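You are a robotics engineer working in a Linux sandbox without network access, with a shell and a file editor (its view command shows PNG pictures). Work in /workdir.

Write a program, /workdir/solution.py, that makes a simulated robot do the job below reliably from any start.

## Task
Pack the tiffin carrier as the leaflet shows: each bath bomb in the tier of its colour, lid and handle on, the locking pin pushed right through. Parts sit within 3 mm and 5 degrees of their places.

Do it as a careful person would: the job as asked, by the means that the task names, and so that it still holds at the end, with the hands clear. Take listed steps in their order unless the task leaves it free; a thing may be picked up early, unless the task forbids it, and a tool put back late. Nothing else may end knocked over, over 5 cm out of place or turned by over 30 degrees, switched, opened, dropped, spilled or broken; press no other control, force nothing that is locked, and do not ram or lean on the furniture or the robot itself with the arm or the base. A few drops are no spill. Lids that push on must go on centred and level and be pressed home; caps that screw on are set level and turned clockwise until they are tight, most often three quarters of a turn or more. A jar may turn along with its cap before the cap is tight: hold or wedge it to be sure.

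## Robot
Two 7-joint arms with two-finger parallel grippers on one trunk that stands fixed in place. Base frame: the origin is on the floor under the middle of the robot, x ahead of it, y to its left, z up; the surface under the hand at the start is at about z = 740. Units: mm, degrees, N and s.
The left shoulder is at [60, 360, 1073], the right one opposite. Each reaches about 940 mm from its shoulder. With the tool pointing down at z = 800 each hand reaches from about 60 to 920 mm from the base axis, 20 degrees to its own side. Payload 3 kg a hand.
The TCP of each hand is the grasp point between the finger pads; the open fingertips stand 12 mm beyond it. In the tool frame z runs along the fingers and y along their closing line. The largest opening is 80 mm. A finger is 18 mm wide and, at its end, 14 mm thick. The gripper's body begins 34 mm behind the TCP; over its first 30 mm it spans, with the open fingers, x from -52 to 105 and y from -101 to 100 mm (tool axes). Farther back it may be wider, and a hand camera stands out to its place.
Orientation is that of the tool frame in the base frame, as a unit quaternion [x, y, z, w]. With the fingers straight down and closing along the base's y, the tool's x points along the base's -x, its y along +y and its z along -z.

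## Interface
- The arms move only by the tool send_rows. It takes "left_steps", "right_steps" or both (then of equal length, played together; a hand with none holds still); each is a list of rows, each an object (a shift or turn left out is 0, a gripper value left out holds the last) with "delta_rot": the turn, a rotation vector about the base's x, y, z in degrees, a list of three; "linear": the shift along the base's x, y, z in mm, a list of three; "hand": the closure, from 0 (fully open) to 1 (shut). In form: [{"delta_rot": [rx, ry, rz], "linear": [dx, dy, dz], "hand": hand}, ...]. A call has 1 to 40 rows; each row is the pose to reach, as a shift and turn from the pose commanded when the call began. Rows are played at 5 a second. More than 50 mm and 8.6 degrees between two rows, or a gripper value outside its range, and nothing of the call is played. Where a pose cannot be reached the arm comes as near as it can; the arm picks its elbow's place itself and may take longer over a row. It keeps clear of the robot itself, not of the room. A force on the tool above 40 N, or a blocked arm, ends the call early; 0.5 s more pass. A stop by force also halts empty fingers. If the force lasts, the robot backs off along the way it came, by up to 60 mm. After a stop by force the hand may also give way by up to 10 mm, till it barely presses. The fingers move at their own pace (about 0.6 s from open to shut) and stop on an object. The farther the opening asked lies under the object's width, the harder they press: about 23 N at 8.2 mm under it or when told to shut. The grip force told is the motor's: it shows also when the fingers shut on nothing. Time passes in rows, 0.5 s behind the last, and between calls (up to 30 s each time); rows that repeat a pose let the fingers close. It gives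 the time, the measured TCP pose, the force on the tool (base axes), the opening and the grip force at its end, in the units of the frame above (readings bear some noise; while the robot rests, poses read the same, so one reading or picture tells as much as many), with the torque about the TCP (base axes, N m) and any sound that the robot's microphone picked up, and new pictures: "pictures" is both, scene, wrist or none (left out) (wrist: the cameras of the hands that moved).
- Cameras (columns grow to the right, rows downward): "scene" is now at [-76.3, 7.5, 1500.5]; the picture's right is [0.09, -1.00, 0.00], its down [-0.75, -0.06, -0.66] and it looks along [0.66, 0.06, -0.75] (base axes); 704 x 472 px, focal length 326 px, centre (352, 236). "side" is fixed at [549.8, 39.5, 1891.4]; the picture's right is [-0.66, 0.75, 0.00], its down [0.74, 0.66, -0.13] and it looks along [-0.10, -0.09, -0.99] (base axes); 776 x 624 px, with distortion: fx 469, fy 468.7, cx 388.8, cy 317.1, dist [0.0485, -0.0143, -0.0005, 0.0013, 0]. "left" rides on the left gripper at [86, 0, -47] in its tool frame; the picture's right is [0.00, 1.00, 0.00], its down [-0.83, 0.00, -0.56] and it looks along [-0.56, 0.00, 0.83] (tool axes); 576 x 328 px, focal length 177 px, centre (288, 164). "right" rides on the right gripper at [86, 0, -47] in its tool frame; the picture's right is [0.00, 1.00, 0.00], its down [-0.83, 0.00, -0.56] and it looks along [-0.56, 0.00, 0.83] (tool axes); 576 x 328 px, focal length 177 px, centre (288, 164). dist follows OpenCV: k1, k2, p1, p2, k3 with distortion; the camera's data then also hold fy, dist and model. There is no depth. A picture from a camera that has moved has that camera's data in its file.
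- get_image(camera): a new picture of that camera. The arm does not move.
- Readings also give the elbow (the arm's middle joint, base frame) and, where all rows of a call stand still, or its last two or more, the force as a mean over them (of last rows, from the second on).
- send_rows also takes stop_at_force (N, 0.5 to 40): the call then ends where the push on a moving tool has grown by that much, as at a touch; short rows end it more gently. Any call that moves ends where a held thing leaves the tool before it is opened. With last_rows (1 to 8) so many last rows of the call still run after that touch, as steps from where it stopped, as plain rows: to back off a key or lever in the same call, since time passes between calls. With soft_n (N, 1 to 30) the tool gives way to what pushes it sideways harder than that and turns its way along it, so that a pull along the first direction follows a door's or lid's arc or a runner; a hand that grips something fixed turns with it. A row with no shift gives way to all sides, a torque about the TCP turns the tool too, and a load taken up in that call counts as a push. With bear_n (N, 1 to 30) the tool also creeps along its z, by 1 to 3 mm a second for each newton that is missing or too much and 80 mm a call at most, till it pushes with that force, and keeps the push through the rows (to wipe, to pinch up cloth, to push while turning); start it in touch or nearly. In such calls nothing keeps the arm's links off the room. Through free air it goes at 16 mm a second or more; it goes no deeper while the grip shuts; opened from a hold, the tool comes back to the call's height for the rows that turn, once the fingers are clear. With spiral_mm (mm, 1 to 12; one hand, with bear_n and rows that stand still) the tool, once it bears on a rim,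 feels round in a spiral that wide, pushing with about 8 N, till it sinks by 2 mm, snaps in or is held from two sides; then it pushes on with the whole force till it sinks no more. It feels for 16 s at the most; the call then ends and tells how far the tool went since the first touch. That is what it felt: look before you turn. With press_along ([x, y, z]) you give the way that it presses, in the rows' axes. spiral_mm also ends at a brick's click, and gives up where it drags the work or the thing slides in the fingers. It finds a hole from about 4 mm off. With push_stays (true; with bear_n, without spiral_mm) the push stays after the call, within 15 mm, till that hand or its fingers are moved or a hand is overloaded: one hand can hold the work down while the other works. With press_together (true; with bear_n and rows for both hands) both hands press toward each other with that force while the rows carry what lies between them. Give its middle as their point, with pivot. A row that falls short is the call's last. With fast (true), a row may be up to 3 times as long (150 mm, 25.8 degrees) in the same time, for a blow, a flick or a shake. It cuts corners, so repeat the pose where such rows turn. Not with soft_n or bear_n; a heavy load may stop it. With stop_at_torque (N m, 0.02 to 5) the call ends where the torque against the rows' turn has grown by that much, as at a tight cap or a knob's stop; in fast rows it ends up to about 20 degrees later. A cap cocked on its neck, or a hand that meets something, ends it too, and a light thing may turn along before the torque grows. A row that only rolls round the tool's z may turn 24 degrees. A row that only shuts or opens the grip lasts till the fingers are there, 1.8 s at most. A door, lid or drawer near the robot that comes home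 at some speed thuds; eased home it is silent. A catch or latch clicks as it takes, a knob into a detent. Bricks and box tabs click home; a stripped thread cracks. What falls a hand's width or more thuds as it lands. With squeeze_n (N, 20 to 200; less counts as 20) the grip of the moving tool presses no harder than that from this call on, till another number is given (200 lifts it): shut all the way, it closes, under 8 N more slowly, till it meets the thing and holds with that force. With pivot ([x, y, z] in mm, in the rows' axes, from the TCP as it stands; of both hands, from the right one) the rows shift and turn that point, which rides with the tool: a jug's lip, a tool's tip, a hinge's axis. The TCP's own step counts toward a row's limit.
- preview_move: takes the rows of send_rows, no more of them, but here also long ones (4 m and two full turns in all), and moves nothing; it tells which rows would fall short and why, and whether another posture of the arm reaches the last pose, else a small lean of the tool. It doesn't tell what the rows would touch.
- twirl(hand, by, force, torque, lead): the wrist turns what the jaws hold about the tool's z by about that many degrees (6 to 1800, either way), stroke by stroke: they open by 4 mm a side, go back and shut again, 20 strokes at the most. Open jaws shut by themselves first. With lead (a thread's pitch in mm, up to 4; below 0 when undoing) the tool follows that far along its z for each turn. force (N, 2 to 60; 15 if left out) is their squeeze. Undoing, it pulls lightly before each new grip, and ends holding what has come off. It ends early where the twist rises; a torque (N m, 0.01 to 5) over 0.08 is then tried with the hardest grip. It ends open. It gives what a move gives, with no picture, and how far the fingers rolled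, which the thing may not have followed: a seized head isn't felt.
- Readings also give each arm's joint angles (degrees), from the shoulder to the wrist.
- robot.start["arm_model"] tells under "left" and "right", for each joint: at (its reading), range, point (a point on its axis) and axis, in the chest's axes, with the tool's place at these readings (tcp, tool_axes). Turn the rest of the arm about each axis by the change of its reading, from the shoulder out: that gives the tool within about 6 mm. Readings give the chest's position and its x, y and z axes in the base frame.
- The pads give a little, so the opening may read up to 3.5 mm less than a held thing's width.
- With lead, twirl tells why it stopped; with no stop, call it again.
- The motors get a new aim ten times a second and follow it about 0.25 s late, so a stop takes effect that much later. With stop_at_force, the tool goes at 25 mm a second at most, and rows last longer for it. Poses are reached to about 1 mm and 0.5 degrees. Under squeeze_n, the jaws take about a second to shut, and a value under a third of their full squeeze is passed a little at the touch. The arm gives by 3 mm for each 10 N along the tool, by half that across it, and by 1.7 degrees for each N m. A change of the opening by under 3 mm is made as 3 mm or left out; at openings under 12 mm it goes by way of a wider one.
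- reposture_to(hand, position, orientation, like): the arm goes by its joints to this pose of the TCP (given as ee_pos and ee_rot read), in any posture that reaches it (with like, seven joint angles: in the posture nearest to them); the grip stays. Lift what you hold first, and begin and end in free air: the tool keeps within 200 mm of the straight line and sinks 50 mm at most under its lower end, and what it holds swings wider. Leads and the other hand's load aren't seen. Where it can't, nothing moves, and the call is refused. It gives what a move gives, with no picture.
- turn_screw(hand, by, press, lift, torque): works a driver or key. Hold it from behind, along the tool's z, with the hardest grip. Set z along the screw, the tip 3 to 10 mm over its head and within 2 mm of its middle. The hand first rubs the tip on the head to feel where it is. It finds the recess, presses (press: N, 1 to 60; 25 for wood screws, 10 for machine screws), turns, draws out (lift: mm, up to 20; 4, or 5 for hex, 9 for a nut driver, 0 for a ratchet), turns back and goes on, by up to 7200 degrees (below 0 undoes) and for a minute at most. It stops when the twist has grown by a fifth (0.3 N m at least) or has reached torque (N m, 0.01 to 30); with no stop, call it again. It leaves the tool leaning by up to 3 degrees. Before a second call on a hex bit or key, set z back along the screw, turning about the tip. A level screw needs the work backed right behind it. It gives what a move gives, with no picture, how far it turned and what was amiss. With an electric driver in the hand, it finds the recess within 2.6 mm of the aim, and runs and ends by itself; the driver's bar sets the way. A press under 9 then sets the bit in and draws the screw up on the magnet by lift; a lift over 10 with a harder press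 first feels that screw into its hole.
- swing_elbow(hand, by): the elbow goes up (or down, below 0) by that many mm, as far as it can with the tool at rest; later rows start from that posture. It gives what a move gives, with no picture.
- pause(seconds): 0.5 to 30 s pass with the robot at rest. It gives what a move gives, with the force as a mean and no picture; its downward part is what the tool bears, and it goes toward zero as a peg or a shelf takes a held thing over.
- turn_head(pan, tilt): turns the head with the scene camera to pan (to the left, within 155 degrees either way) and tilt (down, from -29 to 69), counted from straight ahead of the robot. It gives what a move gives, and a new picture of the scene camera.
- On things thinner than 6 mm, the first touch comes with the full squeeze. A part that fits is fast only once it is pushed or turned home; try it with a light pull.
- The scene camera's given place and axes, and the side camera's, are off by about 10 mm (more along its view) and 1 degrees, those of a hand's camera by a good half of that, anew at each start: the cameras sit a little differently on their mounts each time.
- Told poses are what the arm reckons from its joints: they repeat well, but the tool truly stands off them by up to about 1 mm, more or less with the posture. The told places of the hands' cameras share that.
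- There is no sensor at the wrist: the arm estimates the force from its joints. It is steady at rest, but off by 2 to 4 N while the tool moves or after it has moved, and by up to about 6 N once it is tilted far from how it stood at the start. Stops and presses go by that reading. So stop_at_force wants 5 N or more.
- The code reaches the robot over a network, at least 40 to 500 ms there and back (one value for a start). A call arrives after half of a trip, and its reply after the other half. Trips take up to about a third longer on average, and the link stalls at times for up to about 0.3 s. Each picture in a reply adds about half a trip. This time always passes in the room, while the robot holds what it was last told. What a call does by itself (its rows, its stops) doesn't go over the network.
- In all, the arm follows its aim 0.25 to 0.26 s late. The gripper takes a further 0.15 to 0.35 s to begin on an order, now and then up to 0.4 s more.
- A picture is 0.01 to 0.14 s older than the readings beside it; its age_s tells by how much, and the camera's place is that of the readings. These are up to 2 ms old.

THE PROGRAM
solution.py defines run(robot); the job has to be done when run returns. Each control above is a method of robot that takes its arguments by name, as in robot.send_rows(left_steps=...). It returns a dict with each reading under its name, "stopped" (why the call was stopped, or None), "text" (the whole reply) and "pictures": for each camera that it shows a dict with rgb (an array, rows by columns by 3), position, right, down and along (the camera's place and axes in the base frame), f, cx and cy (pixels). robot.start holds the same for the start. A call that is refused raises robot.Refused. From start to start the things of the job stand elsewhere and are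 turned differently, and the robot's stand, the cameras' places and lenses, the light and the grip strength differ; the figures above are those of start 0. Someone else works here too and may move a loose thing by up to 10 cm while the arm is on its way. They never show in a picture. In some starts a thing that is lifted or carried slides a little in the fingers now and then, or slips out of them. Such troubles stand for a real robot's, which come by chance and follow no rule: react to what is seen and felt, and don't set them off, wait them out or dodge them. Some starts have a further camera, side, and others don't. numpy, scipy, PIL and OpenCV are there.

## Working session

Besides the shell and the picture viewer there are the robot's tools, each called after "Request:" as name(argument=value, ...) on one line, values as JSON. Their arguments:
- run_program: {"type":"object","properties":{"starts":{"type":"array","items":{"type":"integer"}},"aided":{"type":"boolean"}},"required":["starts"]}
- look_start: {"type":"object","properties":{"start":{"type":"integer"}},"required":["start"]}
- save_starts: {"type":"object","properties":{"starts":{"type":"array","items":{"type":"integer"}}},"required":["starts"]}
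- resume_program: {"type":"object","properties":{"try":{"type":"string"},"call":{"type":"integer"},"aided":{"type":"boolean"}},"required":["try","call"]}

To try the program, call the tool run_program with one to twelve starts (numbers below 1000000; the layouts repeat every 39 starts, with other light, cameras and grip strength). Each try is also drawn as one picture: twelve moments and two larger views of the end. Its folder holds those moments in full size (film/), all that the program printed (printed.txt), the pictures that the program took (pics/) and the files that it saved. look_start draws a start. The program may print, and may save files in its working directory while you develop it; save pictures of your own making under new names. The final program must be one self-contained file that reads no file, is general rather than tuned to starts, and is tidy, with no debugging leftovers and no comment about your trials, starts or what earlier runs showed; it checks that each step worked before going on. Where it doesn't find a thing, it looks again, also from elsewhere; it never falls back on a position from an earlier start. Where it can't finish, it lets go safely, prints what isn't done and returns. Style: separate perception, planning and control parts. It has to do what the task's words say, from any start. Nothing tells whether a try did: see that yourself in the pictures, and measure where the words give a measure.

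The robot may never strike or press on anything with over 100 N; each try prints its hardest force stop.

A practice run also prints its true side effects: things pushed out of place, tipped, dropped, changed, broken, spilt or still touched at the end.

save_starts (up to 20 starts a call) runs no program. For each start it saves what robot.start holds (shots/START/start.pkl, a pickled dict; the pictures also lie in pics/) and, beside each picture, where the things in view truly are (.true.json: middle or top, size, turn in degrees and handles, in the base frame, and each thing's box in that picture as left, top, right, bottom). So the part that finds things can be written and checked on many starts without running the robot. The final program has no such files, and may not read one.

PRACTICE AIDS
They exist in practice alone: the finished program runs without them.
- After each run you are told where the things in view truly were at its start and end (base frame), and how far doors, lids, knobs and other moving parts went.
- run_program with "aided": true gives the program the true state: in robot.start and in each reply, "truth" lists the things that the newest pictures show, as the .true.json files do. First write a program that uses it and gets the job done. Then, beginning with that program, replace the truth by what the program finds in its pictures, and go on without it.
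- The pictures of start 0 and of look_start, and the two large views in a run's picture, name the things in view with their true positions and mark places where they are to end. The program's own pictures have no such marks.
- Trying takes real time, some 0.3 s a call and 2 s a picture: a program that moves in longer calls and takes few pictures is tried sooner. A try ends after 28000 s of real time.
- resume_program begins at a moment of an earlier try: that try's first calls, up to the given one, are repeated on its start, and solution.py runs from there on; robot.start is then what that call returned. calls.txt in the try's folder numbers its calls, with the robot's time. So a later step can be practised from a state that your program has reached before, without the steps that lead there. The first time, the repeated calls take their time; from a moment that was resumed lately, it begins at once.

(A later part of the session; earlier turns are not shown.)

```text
truly, at the start (base frame, mm): tiffin frame middle [297.0, 216.0, 834.0], turned -84.0 degrees; green tier middle [649.0, 487.0, 759.0], turned -67.0 degrees; green bath bomb middle [305.0, 40.0, 751.0], turned 115.0 degrees; yellow tier middle [436.0, 283.0, 759.0], turned 143.0 degrees; yellow bath bomb middle [295.0, -107.0, 751.0], turned 72.0 degrees; pink tier middle [592.0, 201.0, 759.0], turned -148.0 degrees; pink bath bomb middle [401.0, -47.0, 751.0], turned 69.0 degrees; blue tier middle [499.0, 447.0, 759.0], turned 171.0 degrees; blue bath bomb middle [428.0, 134.0, 751.0], turned -139.0 degrees; tiffin lid middle [449.0, -199.0, 755.0], turned -105.0 degrees; tiffin handle middle [584.0, 0.0, 786.0], turned -128.0 degrees; locking pin middle [547.0, 23.0, 763.0], turned -128.0 degrees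; handle rest middle [568.0, 12.0, 752.0], turned -128.0 degrees
truly, at the end (base frame, mm): tiffin frame middle [297.0, 216.0, 834.0], turned -84.0 degrees; green tier middle [649.0, 487.0, 759.0], turned -67.0 degrees; green bath bomb middle [305.0, 40.0, 751.0], turned 115.0 degrees; yellow tier middle [436.0, 283.0, 759.0], turned 143.0 degrees; yellow bath bomb middle [295.0, -107.0, 751.0], turned 72.0 degrees; pink tier middle [592.0, 201.0, 759.0], turned -148.0 degrees; pink bath bomb middle [401.0, -47.0, 751.0], turned 69.0 degrees; blue tier middle [499.0, 447.0, 759.0], turned 171.0 degrees; blue bath bomb middle [428.0, 134.0, 751.0], turned -139.0 degrees; tiffin lid middle [449.0, -199.0, 755.0], turned -105.0 degrees; tiffin handle middle [584.0, 0.0, 786.0], turned -128.0 degrees; locking pin middle [547.0, 23.0, 763.0], turned -128.0 degrees
left [ 400.  430. 1330.] 1 [0.41 0.11] [ -8.8 -32.9  -1.8 111.9  -1.  100.9 -10.5] [-12. -33.  -0. 112.   0. 101. -12.]
right [ 400. -430. 1330.] 1 [0.81 0.11] [  4.5 -33.7 -10.1 111.9  -5.7 101.4  -5.1] [-12. -33.  -0. 112.   0. 101. -12.]
left [ 400.  330. 1060.] 1 [0.32 0.  ] [ -3.4 -37.3   8.  155.    5.5  62.2   0.4] [  5. -37.  -0. 155.   0.  62.   5.]
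left [ 520.  400. 1060.] 1 [0.37 0.26] [  4.7 -14.2  -9.3 135.9  -2.6  57.9 -73. ] [ -5. -14.  -0. 136.   0.  58. -75.]
left [ 620.  200. 1060.] 1 [0.73 0.27] [ 1.790e+01  6.600e+00 -2.000e+00  1.118e+02  1.000e-01  6.180e+01
 -1.540e+02] [  16.    6.    0.  112.    0.   62. -154.]
left [ 540.   80. 1060.] 1 [0.32 0.16] [ 27.    1.9   3.3 117.9  -0.2  60.1 -59.6] [ 30.   2.   0. 118.   0.  60. -60.]
left [ 440.   40. 1060.] 1 [0.73 0.21] [ 28.4  -8.   11.4 129.3   1.7  58.6  48.6] [ 40.  -8.  -0. 129.   0.  58.  50.]
left [ 520.  130. 1060.] 1 [0.57 0.21] [ 18.1  -5.    8.4 126.2   0.8  58.6 106. ] [ 27.  -5.  -0. 126.   0.  59. 107.]
left [ 400.  430. 1330.] 1 [0.44 0.28] [ 22.7 -36.5 -20.6 111.6 -12.6 102.8   2.9] [-12. -33.  -0. 112.   0. 101. -12.]
right [ 400. -330. 1060.] 1 [0.71 0.16] [  8.2 -37.1  -3.  155.1  -2.1  62.1   6.7] [  5. -37.   0. 155.  -0.  62.   5.]
right [ 520. -400. 1060.] 1 [0.62 0.2 ] [ 18.6 -14.9 -22.5 135.6  -6.6  58.6 -69.7] [ -5. -14.   0. 136.  -0.  58. -75.]
right [ 620. -200. 1060.] 1 [0.22 0.41] [  31.     6.5  -15.7  112.4    2.2   61.1 -155.9] [  16.    6.   -0.  112.   -0.   61. -154.]
right [ 540.  -80. 1060.] 1 [0.97 0.28] [ 39.5   2.2  -9.4 117.5   0.8  60.4 -60.6] [ 30.   2.  -0. 118.  -0.  60. -60.]
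right [ 440.  -40. 1060.] 1 [0.99 0.26] [ 45.7  -8.2  -5.4 129.6  -1.   58.3  50.8] [ 40.  -8.   0. 129.  -0.  58.  50.]
right [ 520. -130. 1060.] 1 [0.57 0.14] [ 34.4  -5.1  -7.7 126.1  -0.8  59.  107. ] [ 27.  -5.   0. 126.  -0.  59. 107.]
right [ 400. -430. 1330.] 1 [0.73 0.28] [ 39.5 -41.  -29.1 110.8 -19.4 105.9  11.3] [-12. -33.  -0. 112.   0. 101. -12.]

start 19: the program ran to its end; ended at 67 s after 43 calls; force stops 0; side effects: none; picture: runs/009_start19/film.png
truly, at the start (base frame, mm): tiffin frame middle [429.0, -6.0, 834.0], turned 67.0 degrees; green tier middle [487.0, 366.0, 759.0], turned -175.0 degrees; green bath bomb middle [310.0, -12.0, 751.0], turned 34.0 degrees; yellow tier middle [354.0, 222.0, 759.0], turned -57.0 degrees; yellow bath bomb middle [478.0, -180.0, 751.0], turned 20.0 degrees; pink tier middle [506.0, 160.0, 759.0], turned 165.0 degrees; pink bath bomb middle [337.0, -196.0, 751.0], turned -36.0 degrees; blue tier middle [339.0, 450.0, 759.0], turned 116.0 degrees; blue bath bomb middle [389.0, -115.0, 751.0], turned -166.0 degrees; tiffin lid middle [592.0, -221.0, 755.0], turned -106.0 degrees; tiffin handle middle [614.0, -74.0, 786.0], turned -98.0 degrees; locking pin middle [571.0, -72.0, 763.0], turned -98.0 degrees; handle rest middle [594.0, -71.0, 752.0], turned -98.0 degrees; leaflet middle [762.0, 158.0, 873.0], turned -93.0 degrees
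truly, at the end (base frame, mm): tiffin frame middle [429.0, -6.0, 834.0], turned 67.0 degrees; green tier middle [487.0, 366.0, 759.0], turned -175.0 degrees; green bath bomb middle [310.0, -12.0, 751.0], turned 34.0 degrees; yellow tier middle [354.0, 222.0, 759.0], turned -57.0 degrees; yellow bath bomb middle [478.0, -180.0, 751.0], turned 20.0 degrees; pink tier middle [506.0, 160.0, 759.0], turned 165.0 degrees; pink bath bomb middle [337.0, -196.0, 751.0], turned -36.0 degrees; blue tier middle [339.0, 450.0, 759.0], turned 116.0 degrees; blue bath bomb middle [389.0, -115.0, 751.0], turned -166.0 degrees; tiffin lid middle [592.0, -221.0, 755.0], turned -106.0 degrees; tiffin handle middle [614.0, -74.0, 786.0], turned -98.0 degrees; locking pin middle [571.0, -72.0, 763.0], turned -98.0 degrees
left [ 400.  430. 1330.] 1 [0.41 0.28] [  4.6 -33.7 -10.1 111.9  -5.5 101.2  -4.9] [-12. -33.   0. 112.  -0. 101. -12.]
right [ 400. -430. 1330.] 1 [0.58 0.11] [ -2.  -33.3  -6.1 112.   -3.4 101.   -7.7] [-12. -33.   0. 112.  -0. 101. -12.]
left [ 400.  330. 1060.] 1 [0.22 0.26] [  8.4 -37.1  -3.2 155.1  -2.1  61.9   7. ] [  5. -37.   0. 155.  -0.  62.   5.]
left [ 520.  400. 1060.] 1 [1.17 0.23] [ 18.8 -15.1 -22.9 135.7  -6.6  58.5 -70. ] [ -5. -14.   0. 136.  -0.  58. -75.]
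left [ 620.  200. 1060.] 1 [0.64 0.26] [  31.4    6.8  -16.   111.8    2.    61.9 -155.5] [  16.    6.   -0.  112.   -0.   61. -154.]
left [ 540.   80. 1060.] 1 [0.67 0.  ] [ 40.1   2.1  -9.9 117.6   0.4  60.3 -60. ] [ 30.   2.  -0. 118.  -0.  60. -60.]
left [ 440.   40. 1060.] 1 [0.3  0.26] [ 45.9  -8.   -5.6 129.5  -1.2  58.4  50.9] [ 40.  -8.   0. 129.  -0.  58.  50.]
left [ 520.  130. 1060.] 1 [0.78 0.29] [ 34.7  -4.8  -7.9 125.8  -1.   59.2 107.2] [ 27.  -5.   0. 126.  -0.  59. 107.]
left [ 400.  430. 1330.] 1 [0.14 0.26] [ 40.  -41.6 -29.3 111.  -19.6 105.6  11.7] [-12. -33.   0. 112.  -0. 101. -12.]
right [ 400. -330. 1060.] 1 [0.73 0.  ] [  2.  -37.2   2.9 155.2   2.   62.    3.4] [  5. -37.   0. 155.  -0.  62.   5.]
right [ 520. -400. 1060.] 1 [0.46 0.26] [ 11.2 -14.3 -15.5 135.6  -4.3  58.5 -71.6] [ -5. -14.   0. 136.  -0.  58. -75.]
right [ 620. -200. 1060.] 1 [0.54 0.29] [  23.9    6.4   -8.2  112.3    1.    61.1 -154.9] [  16.    6.   -0.  112.   -0.   61. -154.]
right [ 540.  -80. 1060.] 1 [1.   0.23] [ 3.260e+01  2.100e+00 -2.300e+00  1.176e+02 -1.000e-01  6.030e+01
 -5.970e+01] [ 30.   2.  -0. 118.  -0.  60. -60.]
right [ 440.  -40. 1060.] 1 [0.86 0.46] [ 33.7  -8.1   6.3 129.5   1.   58.2  49.8] [ 40.  -8.   0. 129.  -0.  58.  50.]
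right [ 520. -130. 1060.] 1 [0.32 0.18] [ 23.   -5.    3.5 126.1   0.4  58.8 106.5] [ 27.  -5.   0. 126.  -0.  59. 107.]
right [ 400. -430. 1330.] 1 [0.32 0.16] [ 31.8 -38.7 -25.4 111.2 -16.  104.2   7.3] [-12. -33.   0. 112.  -0. 101. -12.]

start 24: the program ran to its end; ended at 71 s after 49 calls; force stops 0; side effects: none; picture: runs/009_start24/film.png
truly, at the start (base frame, mm): tiffin frame middle [365.0, 9.0, 834.0], turned 123.0 degrees; green tier middle [604.0, 394.0, 759.0], turned 99.0 degrees; green bath bomb middle [388.0, -102.0, 751.0], turned -91.0 degrees; yellow tier middle [373.0, 180.0, 759.0], turned 175.0 degrees; yellow bath bomb middle [328.0, -253.0, 751.0], turned 155.0 degrees; pink tier middle [570.0, 112.0, 759.0], turned 157.0 degrees; pink bath bomb middle [273.0, -101.0, 751.0], turned -175.0 degrees; blue tier middle [379.0, 361.0, 759.0], turned -38.0 degrees; blue bath bomb middle [575.0, -50.0, 751.0], turned 77.0 degrees; tiffin lid middle [463.0, -261.0, 755.0], turned -169.0 degrees; tiffin handle middle [644.0, -260.0, 753.0], turned -78.0 degrees; locking pin middle [555.0, -171.0, 763.0], turned -101.0 degrees; leaflet middle [806.0, 76.0, 873.0], turned -93.0 degrees; handle rest middle [579.0, -172.0, 752.0], turned -101.0 degrees
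truly, at the end (base frame, mm): tiffin frame middle [365.0, 9.0, 834.0], turned 123.0 degrees; green tier middle [604.0, 394.0, 759.0], turned 99.0 degrees; green bath bomb middle [388.0, -102.0, 751.0], turned -91.0 degrees; yellow tier middle [373.0, 180.0, 759.0], turned 175.0 degrees; yellow bath bomb middle [328.0, -253.0, 751.0], turned 155.0 degrees; pink tier middle [570.0, 112.0, 759.0], turned 157.0 degrees; pink bath bomb middle [273.0, -101.0, 751.0], turned -175.0 degrees; blue tier middle [379.0, 361.0, 759.0], turned -38.0 degrees; blue bath bomb middle [575.0, -50.0, 751.0], turned 77.0 degrees; tiffin lid middle [463.0, -261.0, 755.0], turned -169.0 degrees; tiffin handle middle [644.0, -260.0, 753.0], turned -78.0 degrees; locking pin middle [555.0, -171.0, 763.0], turned -101.0 degrees
left [ 400.  430. 1330.] 1 [0.61 0.28] [ -0.4 -33.   -7.1 111.7  -3.8 101.3  -7.3] [-12. -33.   0. 112.  -0. 101. -12.]
right [ 400. -430. 1330.] 1 [0.9  0.11] [ -3.4 -33.2  -5.2 112.1  -2.9 101.   -8.4] [-12. -33.   0. 112.  -0. 101. -12.]
left [ 400.  330. 1060.] 1 [0.41 0.5 ] [  3.1 -36.9   2.  155.    1.   62.    4.4] [  5. -37.   0. 155.  -0.  62.   5.]
left [ 520.  400. 1060.] 1 [0.41 0.17] [ 12.5 -14.7 -16.8 135.8  -4.7  58.4 -71.4] [ -5. -14.  -0. 136.   0.  58. -75.]
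left [ 620.  200. 1060.] 1 [0.73 0.26] [  25.4    6.7   -9.8  111.9    1.4   61.6 -155.1] [  16.    6.    0.  112.    0.   62. -154.]
left [ 540.   80. 1060.] 1 [0.77 0.23] [ 34.2   1.9  -3.9 117.9   0.   60.  -59.5] [ 30.   2.   0. 118.   0.  60. -60.]
left [ 440.   40. 1060.] 1 [0.62 0.24] [ 35.1  -7.9   4.9 129.5   0.7  58.4  49.8] [ 40.  -8.  -0. 129.   0.  59.  50.]
left [ 520.  130. 1060.] 1 [0.62 0.3 ] [ 24.5  -5.    2.1 126.1   0.2  58.9 106.2] [ 27.  -5.  -0. 126.   0.  59. 107.]
left [ 400.  430. 1330.] 1 [0.42 0.43] [ 33.4 -39.6 -26.2 111.4 -17.1 104.2   8. ] [-12. -33.   0. 112.  -0. 101. -12.]
right [ 400. -330. 1060.] 1 [0.17 0.  ] [  0.8 -37.2   4.  155.1   2.7  62.    2.7] [  5. -37.   0. 155.  -0.  62.   5.]
right [ 520. -400. 1060.] 1 [0.59 0.26] [  9.8 -14.4 -14.1 135.7  -3.8  58.4 -72. ] [ -5. -14.   0. 136.  -0.  58. -75.]
right [ 620. -200. 1060.] 1 [0.17 0.24] [  22.5    6.5   -6.8  112.1    0.8   61.4 -154.4] [  16.    6.   -0.  112.   -0.   62. -154.]
right [ 540.  -80. 1060.] 1 [0.5  0.27] [ 31.4   2.   -1.1 117.7  -0.2  60.4 -59.7] [ 30.   2.  -0. 118.  -0.  60. -60.]
right [ 440.  -40. 1060.] 1 [0.84 0.24] [ 32.7  -8.    7.3 129.3   1.2  58.6  49. ] [ 40.  -8.   0. 129.  -0.  59.  50.]
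right [ 520. -130. 1060.] 1 [0.66 0.27] [ 2.220e+01 -5.000e+00  4.400e+00  1.262e+02  1.000e-01  5.870e+01
  1.064e+02] [ 27.  -5.   0. 126.  -0.  59. 107.]
right [ 400. -430. 1330.] 1 [1.02 0.38] [ 28.9 -38.2 -23.9 111.4 -15.  103.7   6.3] [-12. -33.   0. 112.  -0. 101. -12.]

start 27: the program ran to its end; ended at 70 s after 43 calls; force stops 0; side effects: none; picture: runs/009_start27/film.png
truly, at the start (base frame, mm): tiffin frame middle [457.0, 74.0, 834.0], turned -8.0 degrees; green tier middle [589.0, 430.0, 759.0], turned 123.0 degrees; green bath bomb middle [289.0, 108.0, 751.0], turned -124.0 degrees; yellow tier middle [354.0, 249.0, 759.0], turned -61.0 degrees; yellow bath bomb middle [298.0, -200.0, 751.0], turned 132.0 degrees; pink tier middle [533.0, 246.0, 759.0], turned -64.0 degrees; pink bath bomb middle [270.0, -56.0, 751.0], turned 163.0 degrees; blue tier middle [350.0, 400.0, 759.0], turned 24.0 degrees; blue bath bomb middle [451.0, -64.0, 751.0], turned -77.0 degrees; tiffin lid middle [496.0, -244.0, 755.0], turned -94.0 degrees; tiffin handle middle [584.0, -77.0, 782.0], turned 95.0 degrees; locking pin middle [549.0, -48.0, 763.0], turned -93.0 degrees; leaflet middle [767.0, 5.0, 873.0], turned -82.0 degrees; handle rest middle [572.0, -45.0, 752.0], turned -93.0 degrees
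truly, at the end (base frame, mm): tiffin frame middle [457.0, 74.0, 834.0], turned -8.0 degrees; green tier middle [589.0, 430.0, 759.0], turned 123.0 degrees; green bath bomb middle [289.0, 108.0, 751.0], turned -124.0 degrees; yellow tier middle [354.0, 249.0, 759.0], turned -61.0 degrees; yellow bath bomb middle [298.0, -200.0, 751.0], turned 132.0 degrees; pink tier middle [533.0, 246.0, 759.0], turned -64.0 degrees; pink bath bomb middle [270.0, -56.0, 751.0], turned 163.0 degrees; blue tier middle [350.0, 400.0, 759.0], turned 24.0 degrees; blue bath bomb middle [451.0, -64.0, 751.0], turned -77.0 degrees; tiffin lid middle [496.0, -244.0, 755.0], turned -94.0 degrees; tiffin handle middle [584.0, -77.0, 782.0], turned 95.0 degrees; locking pin middle [549.0, -48.0, 763.0], turned -93.0 degrees
left [ 400.  430. 1330.] 1 [0.93 0.16] [ -0.5 -33.4  -7.  111.9  -3.9 101.1  -7. ] [-12. -33.  -0. 112.   0. 101. -12.]
right [ 400. -430. 1330.] 1 [0.24 0.16] [  4.4 -33.7 -10.  111.8  -5.6 101.3  -5.2] [-12. -33.  -0. 112.   0. 101. -12.]
left [ 400.  330. 1060.] 1 [0.42 0.11] [  3.2 -37.    1.8 155.1   1.2  61.9   4.1] [  5. -37.  -0. 155.   0.  62.   5.]
left [ 520.  400. 1060.] 1 [1.16 0.31] [ 12.5 -14.4 -16.9 135.6  -4.6  58.5 -71.6] [ -5. -14.  -0. 136.   0.  58. -75.]
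left [ 620.  200. 1060.] 1 [0.59 0.21] [  25.1    6.6   -9.6  112.     1.5   61.6 -155.2] [  16.    6.    0.  112.    0.   62. -154.]
left [ 540.   80. 1060.] 1 [0.41 0.38] [ 34.    1.9  -3.7 117.8  -0.2  60.2 -59.4] [ 30.   2.   0. 118.   0.  60. -60.]
left [ 440.   40. 1060.] 1 [0.22 0.17] [ 35.   -8.    5.  129.4   0.7  58.5  49.4] [ 40.  -8.  -0. 129.   0.  59.  50.]
left [ 520.  130. 1060.] 1 [0.51 0.16] [ 24.4  -5.    2.1 126.2   0.2  58.7 106.3] [ 27.  -5.  -0. 126.   0.  59. 107.]
left [ 400.  430. 1330.] 1 [0.86 0.28] [ 33.4 -39.3 -26.1 111.1 -17.  104.5   8.1] [-12. -33.  -0. 112.   0. 101. -12.]
right [ 400. -330. 1060.] 1 [0.91 0.11] [  8.1 -37.   -2.9 155.1  -2.   61.9   6.6] [  5. -37.  -0. 155.   0.  62.   5.]
right [ 520. -400. 1060.] 1 [0.44 0.12] [ 18.4 -15.  -22.4 135.6  -6.5  58.5 -69.9] [ -5. -14.  -0. 136.   0.  58. -75.]
right [ 620. -200. 1060.] 1 [0.22 0.29] [  30.9    6.5  -15.5  112.2    2.2   61.3 -155.7] [  16.    6.    0.  112.    0.   62. -154.]
right [ 540.  -80. 1060.] 1 [0.67 0.16] [ 39.5   1.9  -9.3 117.9   0.4  60.2 -59.9] [ 30.   2.   0. 118.   0.  60. -60.]
right [ 440.  -40. 1060.] 1 [0.32 0.27] [ 46.6  -7.9  -6.2 129.4  -1.3  58.6  51.1] [ 40.  -8.  -0. 129.   0.  59.  50.]
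right [ 520. -130. 1060.] 1 [0.55 0.22] [ 35.3  -5.   -8.7 126.1  -0.8  58.9 107.3] [ 27.  -5.  -0. 126.   0.  59. 107.]
right [ 400. -430. 1330.] 1 [0.88 0.56] [ 39.6 -41.6 -29.2 111.  -19.3 105.5  11.5] [-12. -33.  -0. 112.   0. 101. -12.]

start 34: the program ran to its end; ended at 56 s after 36 calls; force stops 0; side effects: none; picture: runs/009_start34/film.png
truly, at the start (base frame, mm): tiffin frame middle [321.0, 12.0, 834.0], turned 66.0 degrees; green tier middle [700.0, 250.0, 759.0], turned -9.0 degrees; green bath bomb middle [360.0, -134.0, 751.0], turned -78.0 degrees; yellow tier middle [417.0, 182.0, 759.0], turned -102.0 degrees; yellow bath bomb middle [274.0, -341.0, 751.0], turned -86.0 degrees; pink tier middle [625.0, 122.0, 759.0], turned -82.0 degrees; pink bath bomb middle [268.0, -123.0, 751.0], turned -174.0 degrees; blue tier middle [408.0, 340.0, 759.0], turned 166.0 degrees; blue bath bomb middle [563.0, -23.0, 751.0], turned -150.0 degrees; tiffin lid middle [413.0, -403.0, 755.0], turned 18.0 degrees; tiffin handle middle [483.0, -220.0, 786.0], turned -82.0 degrees; locking pin middle [438.0, -210.0, 763.0], turned -85.0 degrees; handle rest middle [460.0, -205.0, 752.0], turned -85.0 degrees; leaflet middle [809.0, -65.0, 873.0], turned -93.0 degrees
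truly, at the end (base frame, mm): tiffin frame middle [321.0, 12.0, 834.0], turned 66.0 degrees; green tier middle [700.0, 250.0, 759.0], turned -9.0 degrees; green bath bomb middle [360.0, -134.0, 751.0], turned -78.0 degrees; yellow tier middle [417.0, 182.0, 759.0], turned -102.0 degrees; yellow bath bomb middle [274.0, -341.0, 751.0], turned -86.0 degrees; pink tier middle [625.0, 122.0, 759.0], turned -82.0 degrees; pink bath bomb middle [268.0, -123.0, 751.0], turned -174.0 degrees; blue tier middle [408.0, 340.0, 759.0], turned 166.0 degrees; blue bath bomb middle [563.0, -23.0, 751.0], turned -150.0 degrees; tiffin lid middle [413.0, -403.0, 755.0], turned 18.0 degrees; tiffin handle middle [483.0, -220.0, 786.0], turned -82.0 degrees; locking pin middle [438.0, -210.0, 763.0], turned -85.0 degrees
left [ 400.  430. 1330.] 1 [0.67 0.26] [  5.6 -33.9 -10.7 112.   -6.  101.2  -4.3] [-12. -33.   0. 112.  -0. 101. -12.]
right [ 400. -430. 1330.] 1 [0.77 0.11] [ -0.6 -33.3  -7.  112.   -3.9 101.1  -7.2] [-12. -33.   0. 112.  -0. 101. -12.]
left [ 400.  330. 1060.] 1 [0.51 0.26] [  9.1 -37.1  -3.8 155.2  -2.6  61.9   7.5] [  5. -37.   0. 155.  -0.  62.   5.]
left [ 520.  400. 1060.] 1 [0.41 0.24] [ 19.7 -15.2 -23.5 135.6  -7.1  58.7 -69.5] [ -5. -14.   0. 136.  -0.  58. -75.]
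left [ 620.  200. 1060.] 1 [0.71 0.29] [  32.2    6.7  -16.7  112.1    2.    61.4 -155.6] [  16.    6.   -0.  112.   -0.   62. -154.]
left [ 540.   80. 1060.] 1 [0.61 0.16] [ 40.8   2.1 -10.6 117.6   0.5  60.5 -60.1] [ 30.   2.  -0. 118.  -0.  60. -60.]
left [ 440.   40. 1060.] 1 [0.22 0.12] [ 47.2  -8.   -7.  129.4  -1.1  58.4  50.9] [ 40.  -8.   0. 129.  -0.  59.  50.]
left [ 520.  130. 1060.] 1 [1.06 0.29] [ 35.9  -4.9  -9.2 125.9  -1.1  59.1 107.2] [ 27.  -5.   0. 126.  -0.  59. 107.]
left [ 400.  430. 1330.] 1 [0.88 0.2 ] [ 41.4 -42.  -30.  110.7 -20.3 106.   12.4] [-12. -33.   0. 112.  -0. 101. -12.]
right [ 400. -330. 1060.] 1 [0.41 0.11] [  3.1 -37.    1.9 155.1   1.2  61.9   3.9] [  5. -37.  -0. 155.   0.  62.   5.]
right [ 520. -400. 1060.] 1 [0.68 0.24] [ 12.4 -14.7 -16.6 135.9  -4.9  58.1 -71.3] [ -5. -14.   0. 136.  -0.  58. -75.]
right [ 620. -200. 1060.] 1 [0.82 0.21] [  25.2    6.6   -9.5  112.     1.2   61.6 -155. ] [  16.    6.   -0.  112.   -0.   62. -154.]
right [ 540.  -80. 1060.] 1 [0.1  0.27] [ 33.8   2.1  -3.7 117.6   0.4  60.5 -60. ] [ 30.   2.  -0. 118.  -0.  60. -60.]
right [ 440.  -40. 1060.] 1 [0.46 0.25] [ 34.7  -8.    5.1 129.5   1.   58.3  49.3] [ 40.  -8.   0. 129.  -0.  59.  50.]
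right [ 520. -130. 1060.] 1 [0.36 0.24] [ 24.1  -5.    2.5 126.    0.   59.  106.8] [ 27.  -5.   0. 126.  -0.  59. 107.]
right [ 400. -430. 1330.] 1 [0.14 0.26] [ 33.3 -39.5 -26.2 111.3 -16.7 104.2   8.2] [-12. -33.   0. 112.  -0. 101. -12.]

start 37: the program ran to its end; ended at 84 s after 51 calls; force stops 0; side effects: none; picture: runs/009_start37/film.png
truly, at the start (base frame, mm): tiffin frame middle [592.0, 128.0, 834.0], turned -58.0 degrees; green tier middle [616.0, 463.0, 759.0], turned 54.0 degrees; green bath bomb middle [353.0, 110.0, 751.0], turned -178.0 degrees; yellow tier middle [438.0, 257.0, 759.0], turned 117.0 degrees; yellow bath bomb middle [402.0, -275.0, 751.0], turned 177.0 degrees; pink tier middle [630.0, 296.0, 759.0], turned -85.0 degrees; pink bath bomb middle [394.0, 26.0, 751.0], turned -16.0 degrees; blue tier middle [456.0, 473.0, 759.0], turned -110.0 degrees; blue bath bomb middle [392.0, -53.0, 751.0], turned 105.0 degrees; tiffin lid middle [526.0, -244.0, 755.0], turned -89.0 degrees; tiffin handle middle [690.0, -48.0, 782.0], turned 170.0 degrees; locking pin middle [657.0, -144.0, 745.0], turned 80.0 degrees; handle rest middle [621.0, -60.0, 752.0], turned -98.0 degrees; leaflet middle [863.0, 138.0, 873.0], turned -88.0 degrees
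truly, at the end (base frame, mm): tiffin frame middle [592.0, 128.0, 834.0], turned -58.0 degrees; green tier middle [616.0, 463.0, 759.0], turned 54.0 degrees; green bath bomb middle [353.0, 110.0, 751.0], turned -178.0 degrees; yellow tier middle [438.0, 257.0, 759.0], turned 117.0 degrees; yellow bath bomb middle [402.0, -275.0, 751.0], turned 177.0 degrees; pink tier middle [630.0, 296.0, 759.0], turned -85.0 degrees; pink bath bomb middle [394.0, 26.0, 751.0], turned -16.0 degrees; blue tier middle [456.0, 473.0, 759.0], turned -110.0 degrees; blue bath bomb middle [392.0, -53.0, 751.0], turned 105.0 degrees; tiffin lid middle [526.0, -244.0, 755.0], turned -89.0 degrees; tiffin handle middle [690.0, -48.0, 782.0], turned 170.0 degrees; locking pin middle [657.0, -144.0, 745.0], turned 80.0 degrees
left [ 400.  430. 1330.] 1 [0.65 0.  ] [ -3.3 -33.2  -5.2 112.1  -2.9 101.   -8.2] [-12. -33.   0. 112.  -0. 101. -12.]
right [ 400. -430. 1330.] 1 [0.49 0.  ] [  6.4 -33.8 -11.2 111.8  -6.3 101.4  -4.3] [-12. -33.   0. 112.  -0. 101. -12.]
left [ 400.  330. 1060.] 1 [0.91 0.  ] [  0.9 -37.1   4.  155.1   2.7  62.    2.9] [  5. -37.   0. 155.  -0.  62.   5.]
left [ 520.  400. 1060.] 1 [0.97 0.12] [  9.8 -14.4 -14.1 135.7  -4.2  58.6 -71.7] [ -5. -14.   0. 136.  -0.  58. -75.]
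left [ 620.  200. 1060.] 1 [0.97 0.1 ] [  22.7    6.4   -6.9  112.1    0.8   61.5 -154.5] [  16.    6.    0.  112.    0.   62. -154.]
left [ 540.   80. 1060.] 1 [0.68 0.11] [ 3.130e+01  1.800e+00 -1.100e+00  1.179e+02  1.000e-01  6.010e+01
 -5.980e+01] [ 30.   2.   0. 118.   0.  60. -60.]
left [ 440.   40. 1060.] 1 [0.78 0.6 ] [ 32.4  -7.8   7.7 129.3   0.8  58.6  49.9] [ 40.  -8.  -0. 129.   0.  59.  50.]
left [ 520.  130. 1060.] 1 [0.94 0.16] [ 21.9  -4.9   4.6 126.1   0.2  58.8 106.5] [ 27.  -5.  -0. 126.   0.  59. 107.]
left [ 400.  430. 1330.] 1 [0.81 0.16] [ 28.5 -38.  -23.8 111.5 -14.8 103.6   5.6] [-12. -33.   0. 112.  -0. 101. -12.]
right [ 400. -330. 1060.] 1 [0.62 0.  ] [  9.7 -37.   -4.4 155.   -3.1  61.9   7.6] [  5. -37.   0. 155.  -0.  62.   5.]
right [ 520. -400. 1060.] 1 [0.98 0.26] [ 20.1 -15.5 -24.1 135.9  -7.2  58.2 -69.4] [ -5. -14.   0. 136.  -0.  58. -75.]
right [ 620. -200. 1060.] 1 [0.49 0.32] [  32.8    6.9  -17.4  111.8    2.2   61.9 -155.6] [  16.    6.   -0.  112.   -0.   62. -154.]
right [ 540.  -80. 1060.] 1 [1.35 0.53] [ 41.5   2.  -11.3 118.1   0.6  59.6 -60.6] [ 30.   2.  -0. 118.  -0.  60. -60.]
right [ 440.  -40. 1060.] 1 [0.6  0.23] [ 49.1  -7.9  -8.8 129.3  -1.2  58.6  51.1] [ 40.  -8.   0. 129.  -0.  59.  50.]
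right [ 520. -130. 1060.] 1 [0.93 0.12] [ 37.7  -4.8 -11.  125.8  -1.1  59.1 107.3] [ 27.  -5.   0. 126.  -0.  59. 107.]
right [ 400. -430. 1330.] 1 [0.55 0.26] [ 42.1 -42.2 -30.3 110.7 -20.5 106.3  12.8] [-12. -33.   0. 112.  -0. 101. -12.]
```

```bash
cd /workdir; ls runs; cat runs/*_start19/printed.txt
```

```text
003_start0
004_start0
005_start0
006_start0
007_start0
008_start3
009_start0
009_start11
009_start16
009_start18
009_start19
009_start24
009_start27
009_start3
009_start34
009_start37
009_start4
009_start6
left [ 400.  430. 1330.] 1 [0.41 0.28] [  4.6 -33.7 -10.1 111.9  -5.5 101.2  -4.9] [-12. -33.   0. 112.  -0. 101. -12.]
right [ 400. -430. 1330.] 1 [0.58 0.11] [ -2.  -33.3  -6.1 112.   -3.4 101.   -7.7] [-12. -33.   0. 112.  -0. 101. -12.]
left [ 400.  330. 1060.] 1 [0.22 0.26] [  8.4 -37.1  -3.2 155.1  -2.1  61.9   7. ] [  5. -37.   0. 155.  -0.  62.   5.]
left [ 520.  400. 1060.] 1 [1.17 0.23] [ 18.8 -15.1 -22.9 135.7  -6.6  58.5 -70. ] [ -5. -14.   0. 136.  -0.  58. -75.]
left [ 620.  200. 1060.] 1 [0.64 0.26] [  31.4    6.8  -16.   111.8    2.    61.9 -155.5] [  16.    6.   -0.  112.   -0.   61. -154.]
left [ 540.   80. 1060.] 1 [0.67 0.  ] [ 40.1   2.1  -9.9 117.6   0.4  60.3 -60. ] [ 30.   2.  -0. 118.  -0.  60. -60.]
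left [ 440.   40. 1060.] 1 [0.3  0.26] [ 45.9  -8.   -5.6 129.5  -1.2  58.4  50.9] [ 40.  -8.   0. 129.  -0.  58.  50.]
left [ 520.  130. 1060.] 1 [0.78 0.29] [ 34.7  -4.8  -7.9 125.8  -1.   59.2 107.2] [ 27.  -5.   0. 126.  -0.  59. 107.]
left [ 400.  430. 1330.] 1 [0.14 0.26] [ 40.  -41.6 -29.3 111.  -19.6 105.6  11.7] [-12. -33.   0. 112.  -0. 101. -12.]
right [ 400. -330. 1060.] 1 [0.73 0.  ] [  2.  -37.2   2.9 155.2   2.   62.    3.4] [  5. -37.   0. 155.  -0.  62.   5.]
right [ 520. -400. 1060.] 1 [0.46 0.26] [ 11.2 -14.3 -15.5 135.6  -4.3  58.5 -71.6] [ -5. -14.   0. 136.  -0.  58. -75.]
right [ 620. -200. 1060.] 1 [0.54 0.29] [  23.9    6.4   -8.2  112.3    1.    61.1 -154.9] [  16.    6.   -0.  112.   -0.   61. -154.]
right [ 540.  -80. 1060.] 1 [1.   0.23] [ 3.260e+01  2.100e+00 -2.300e+00  1.176e+02 -1.000e-01  6.030e+01
 -5.970e+01] [ 30.   2.  -0. 118.  -0.  60. -60.]
right [ 440.  -40. 1060.] 1 [0.86 0.46] [ 33.7  -8.1   6.3 129.5   1.   58.2  49.8] [ 40.  -8.   0. 129.  -0.  58.  50.]
right [ 520. -130. 1060.] 1 [0.32 0.18] [ 23.   -5.    3.5 126.1   0.4  58.8 106.5] [ 27.  -5.   0. 126.  -0.  59. 107.]
right [ 400. -430. 1330.] 1 [0.32 0.16] [ 31.8 -38.7 -25.4 111.2 -16.  104.2   7.3] [-12. -33.   0. 112.  -0. 101. -12.]
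```

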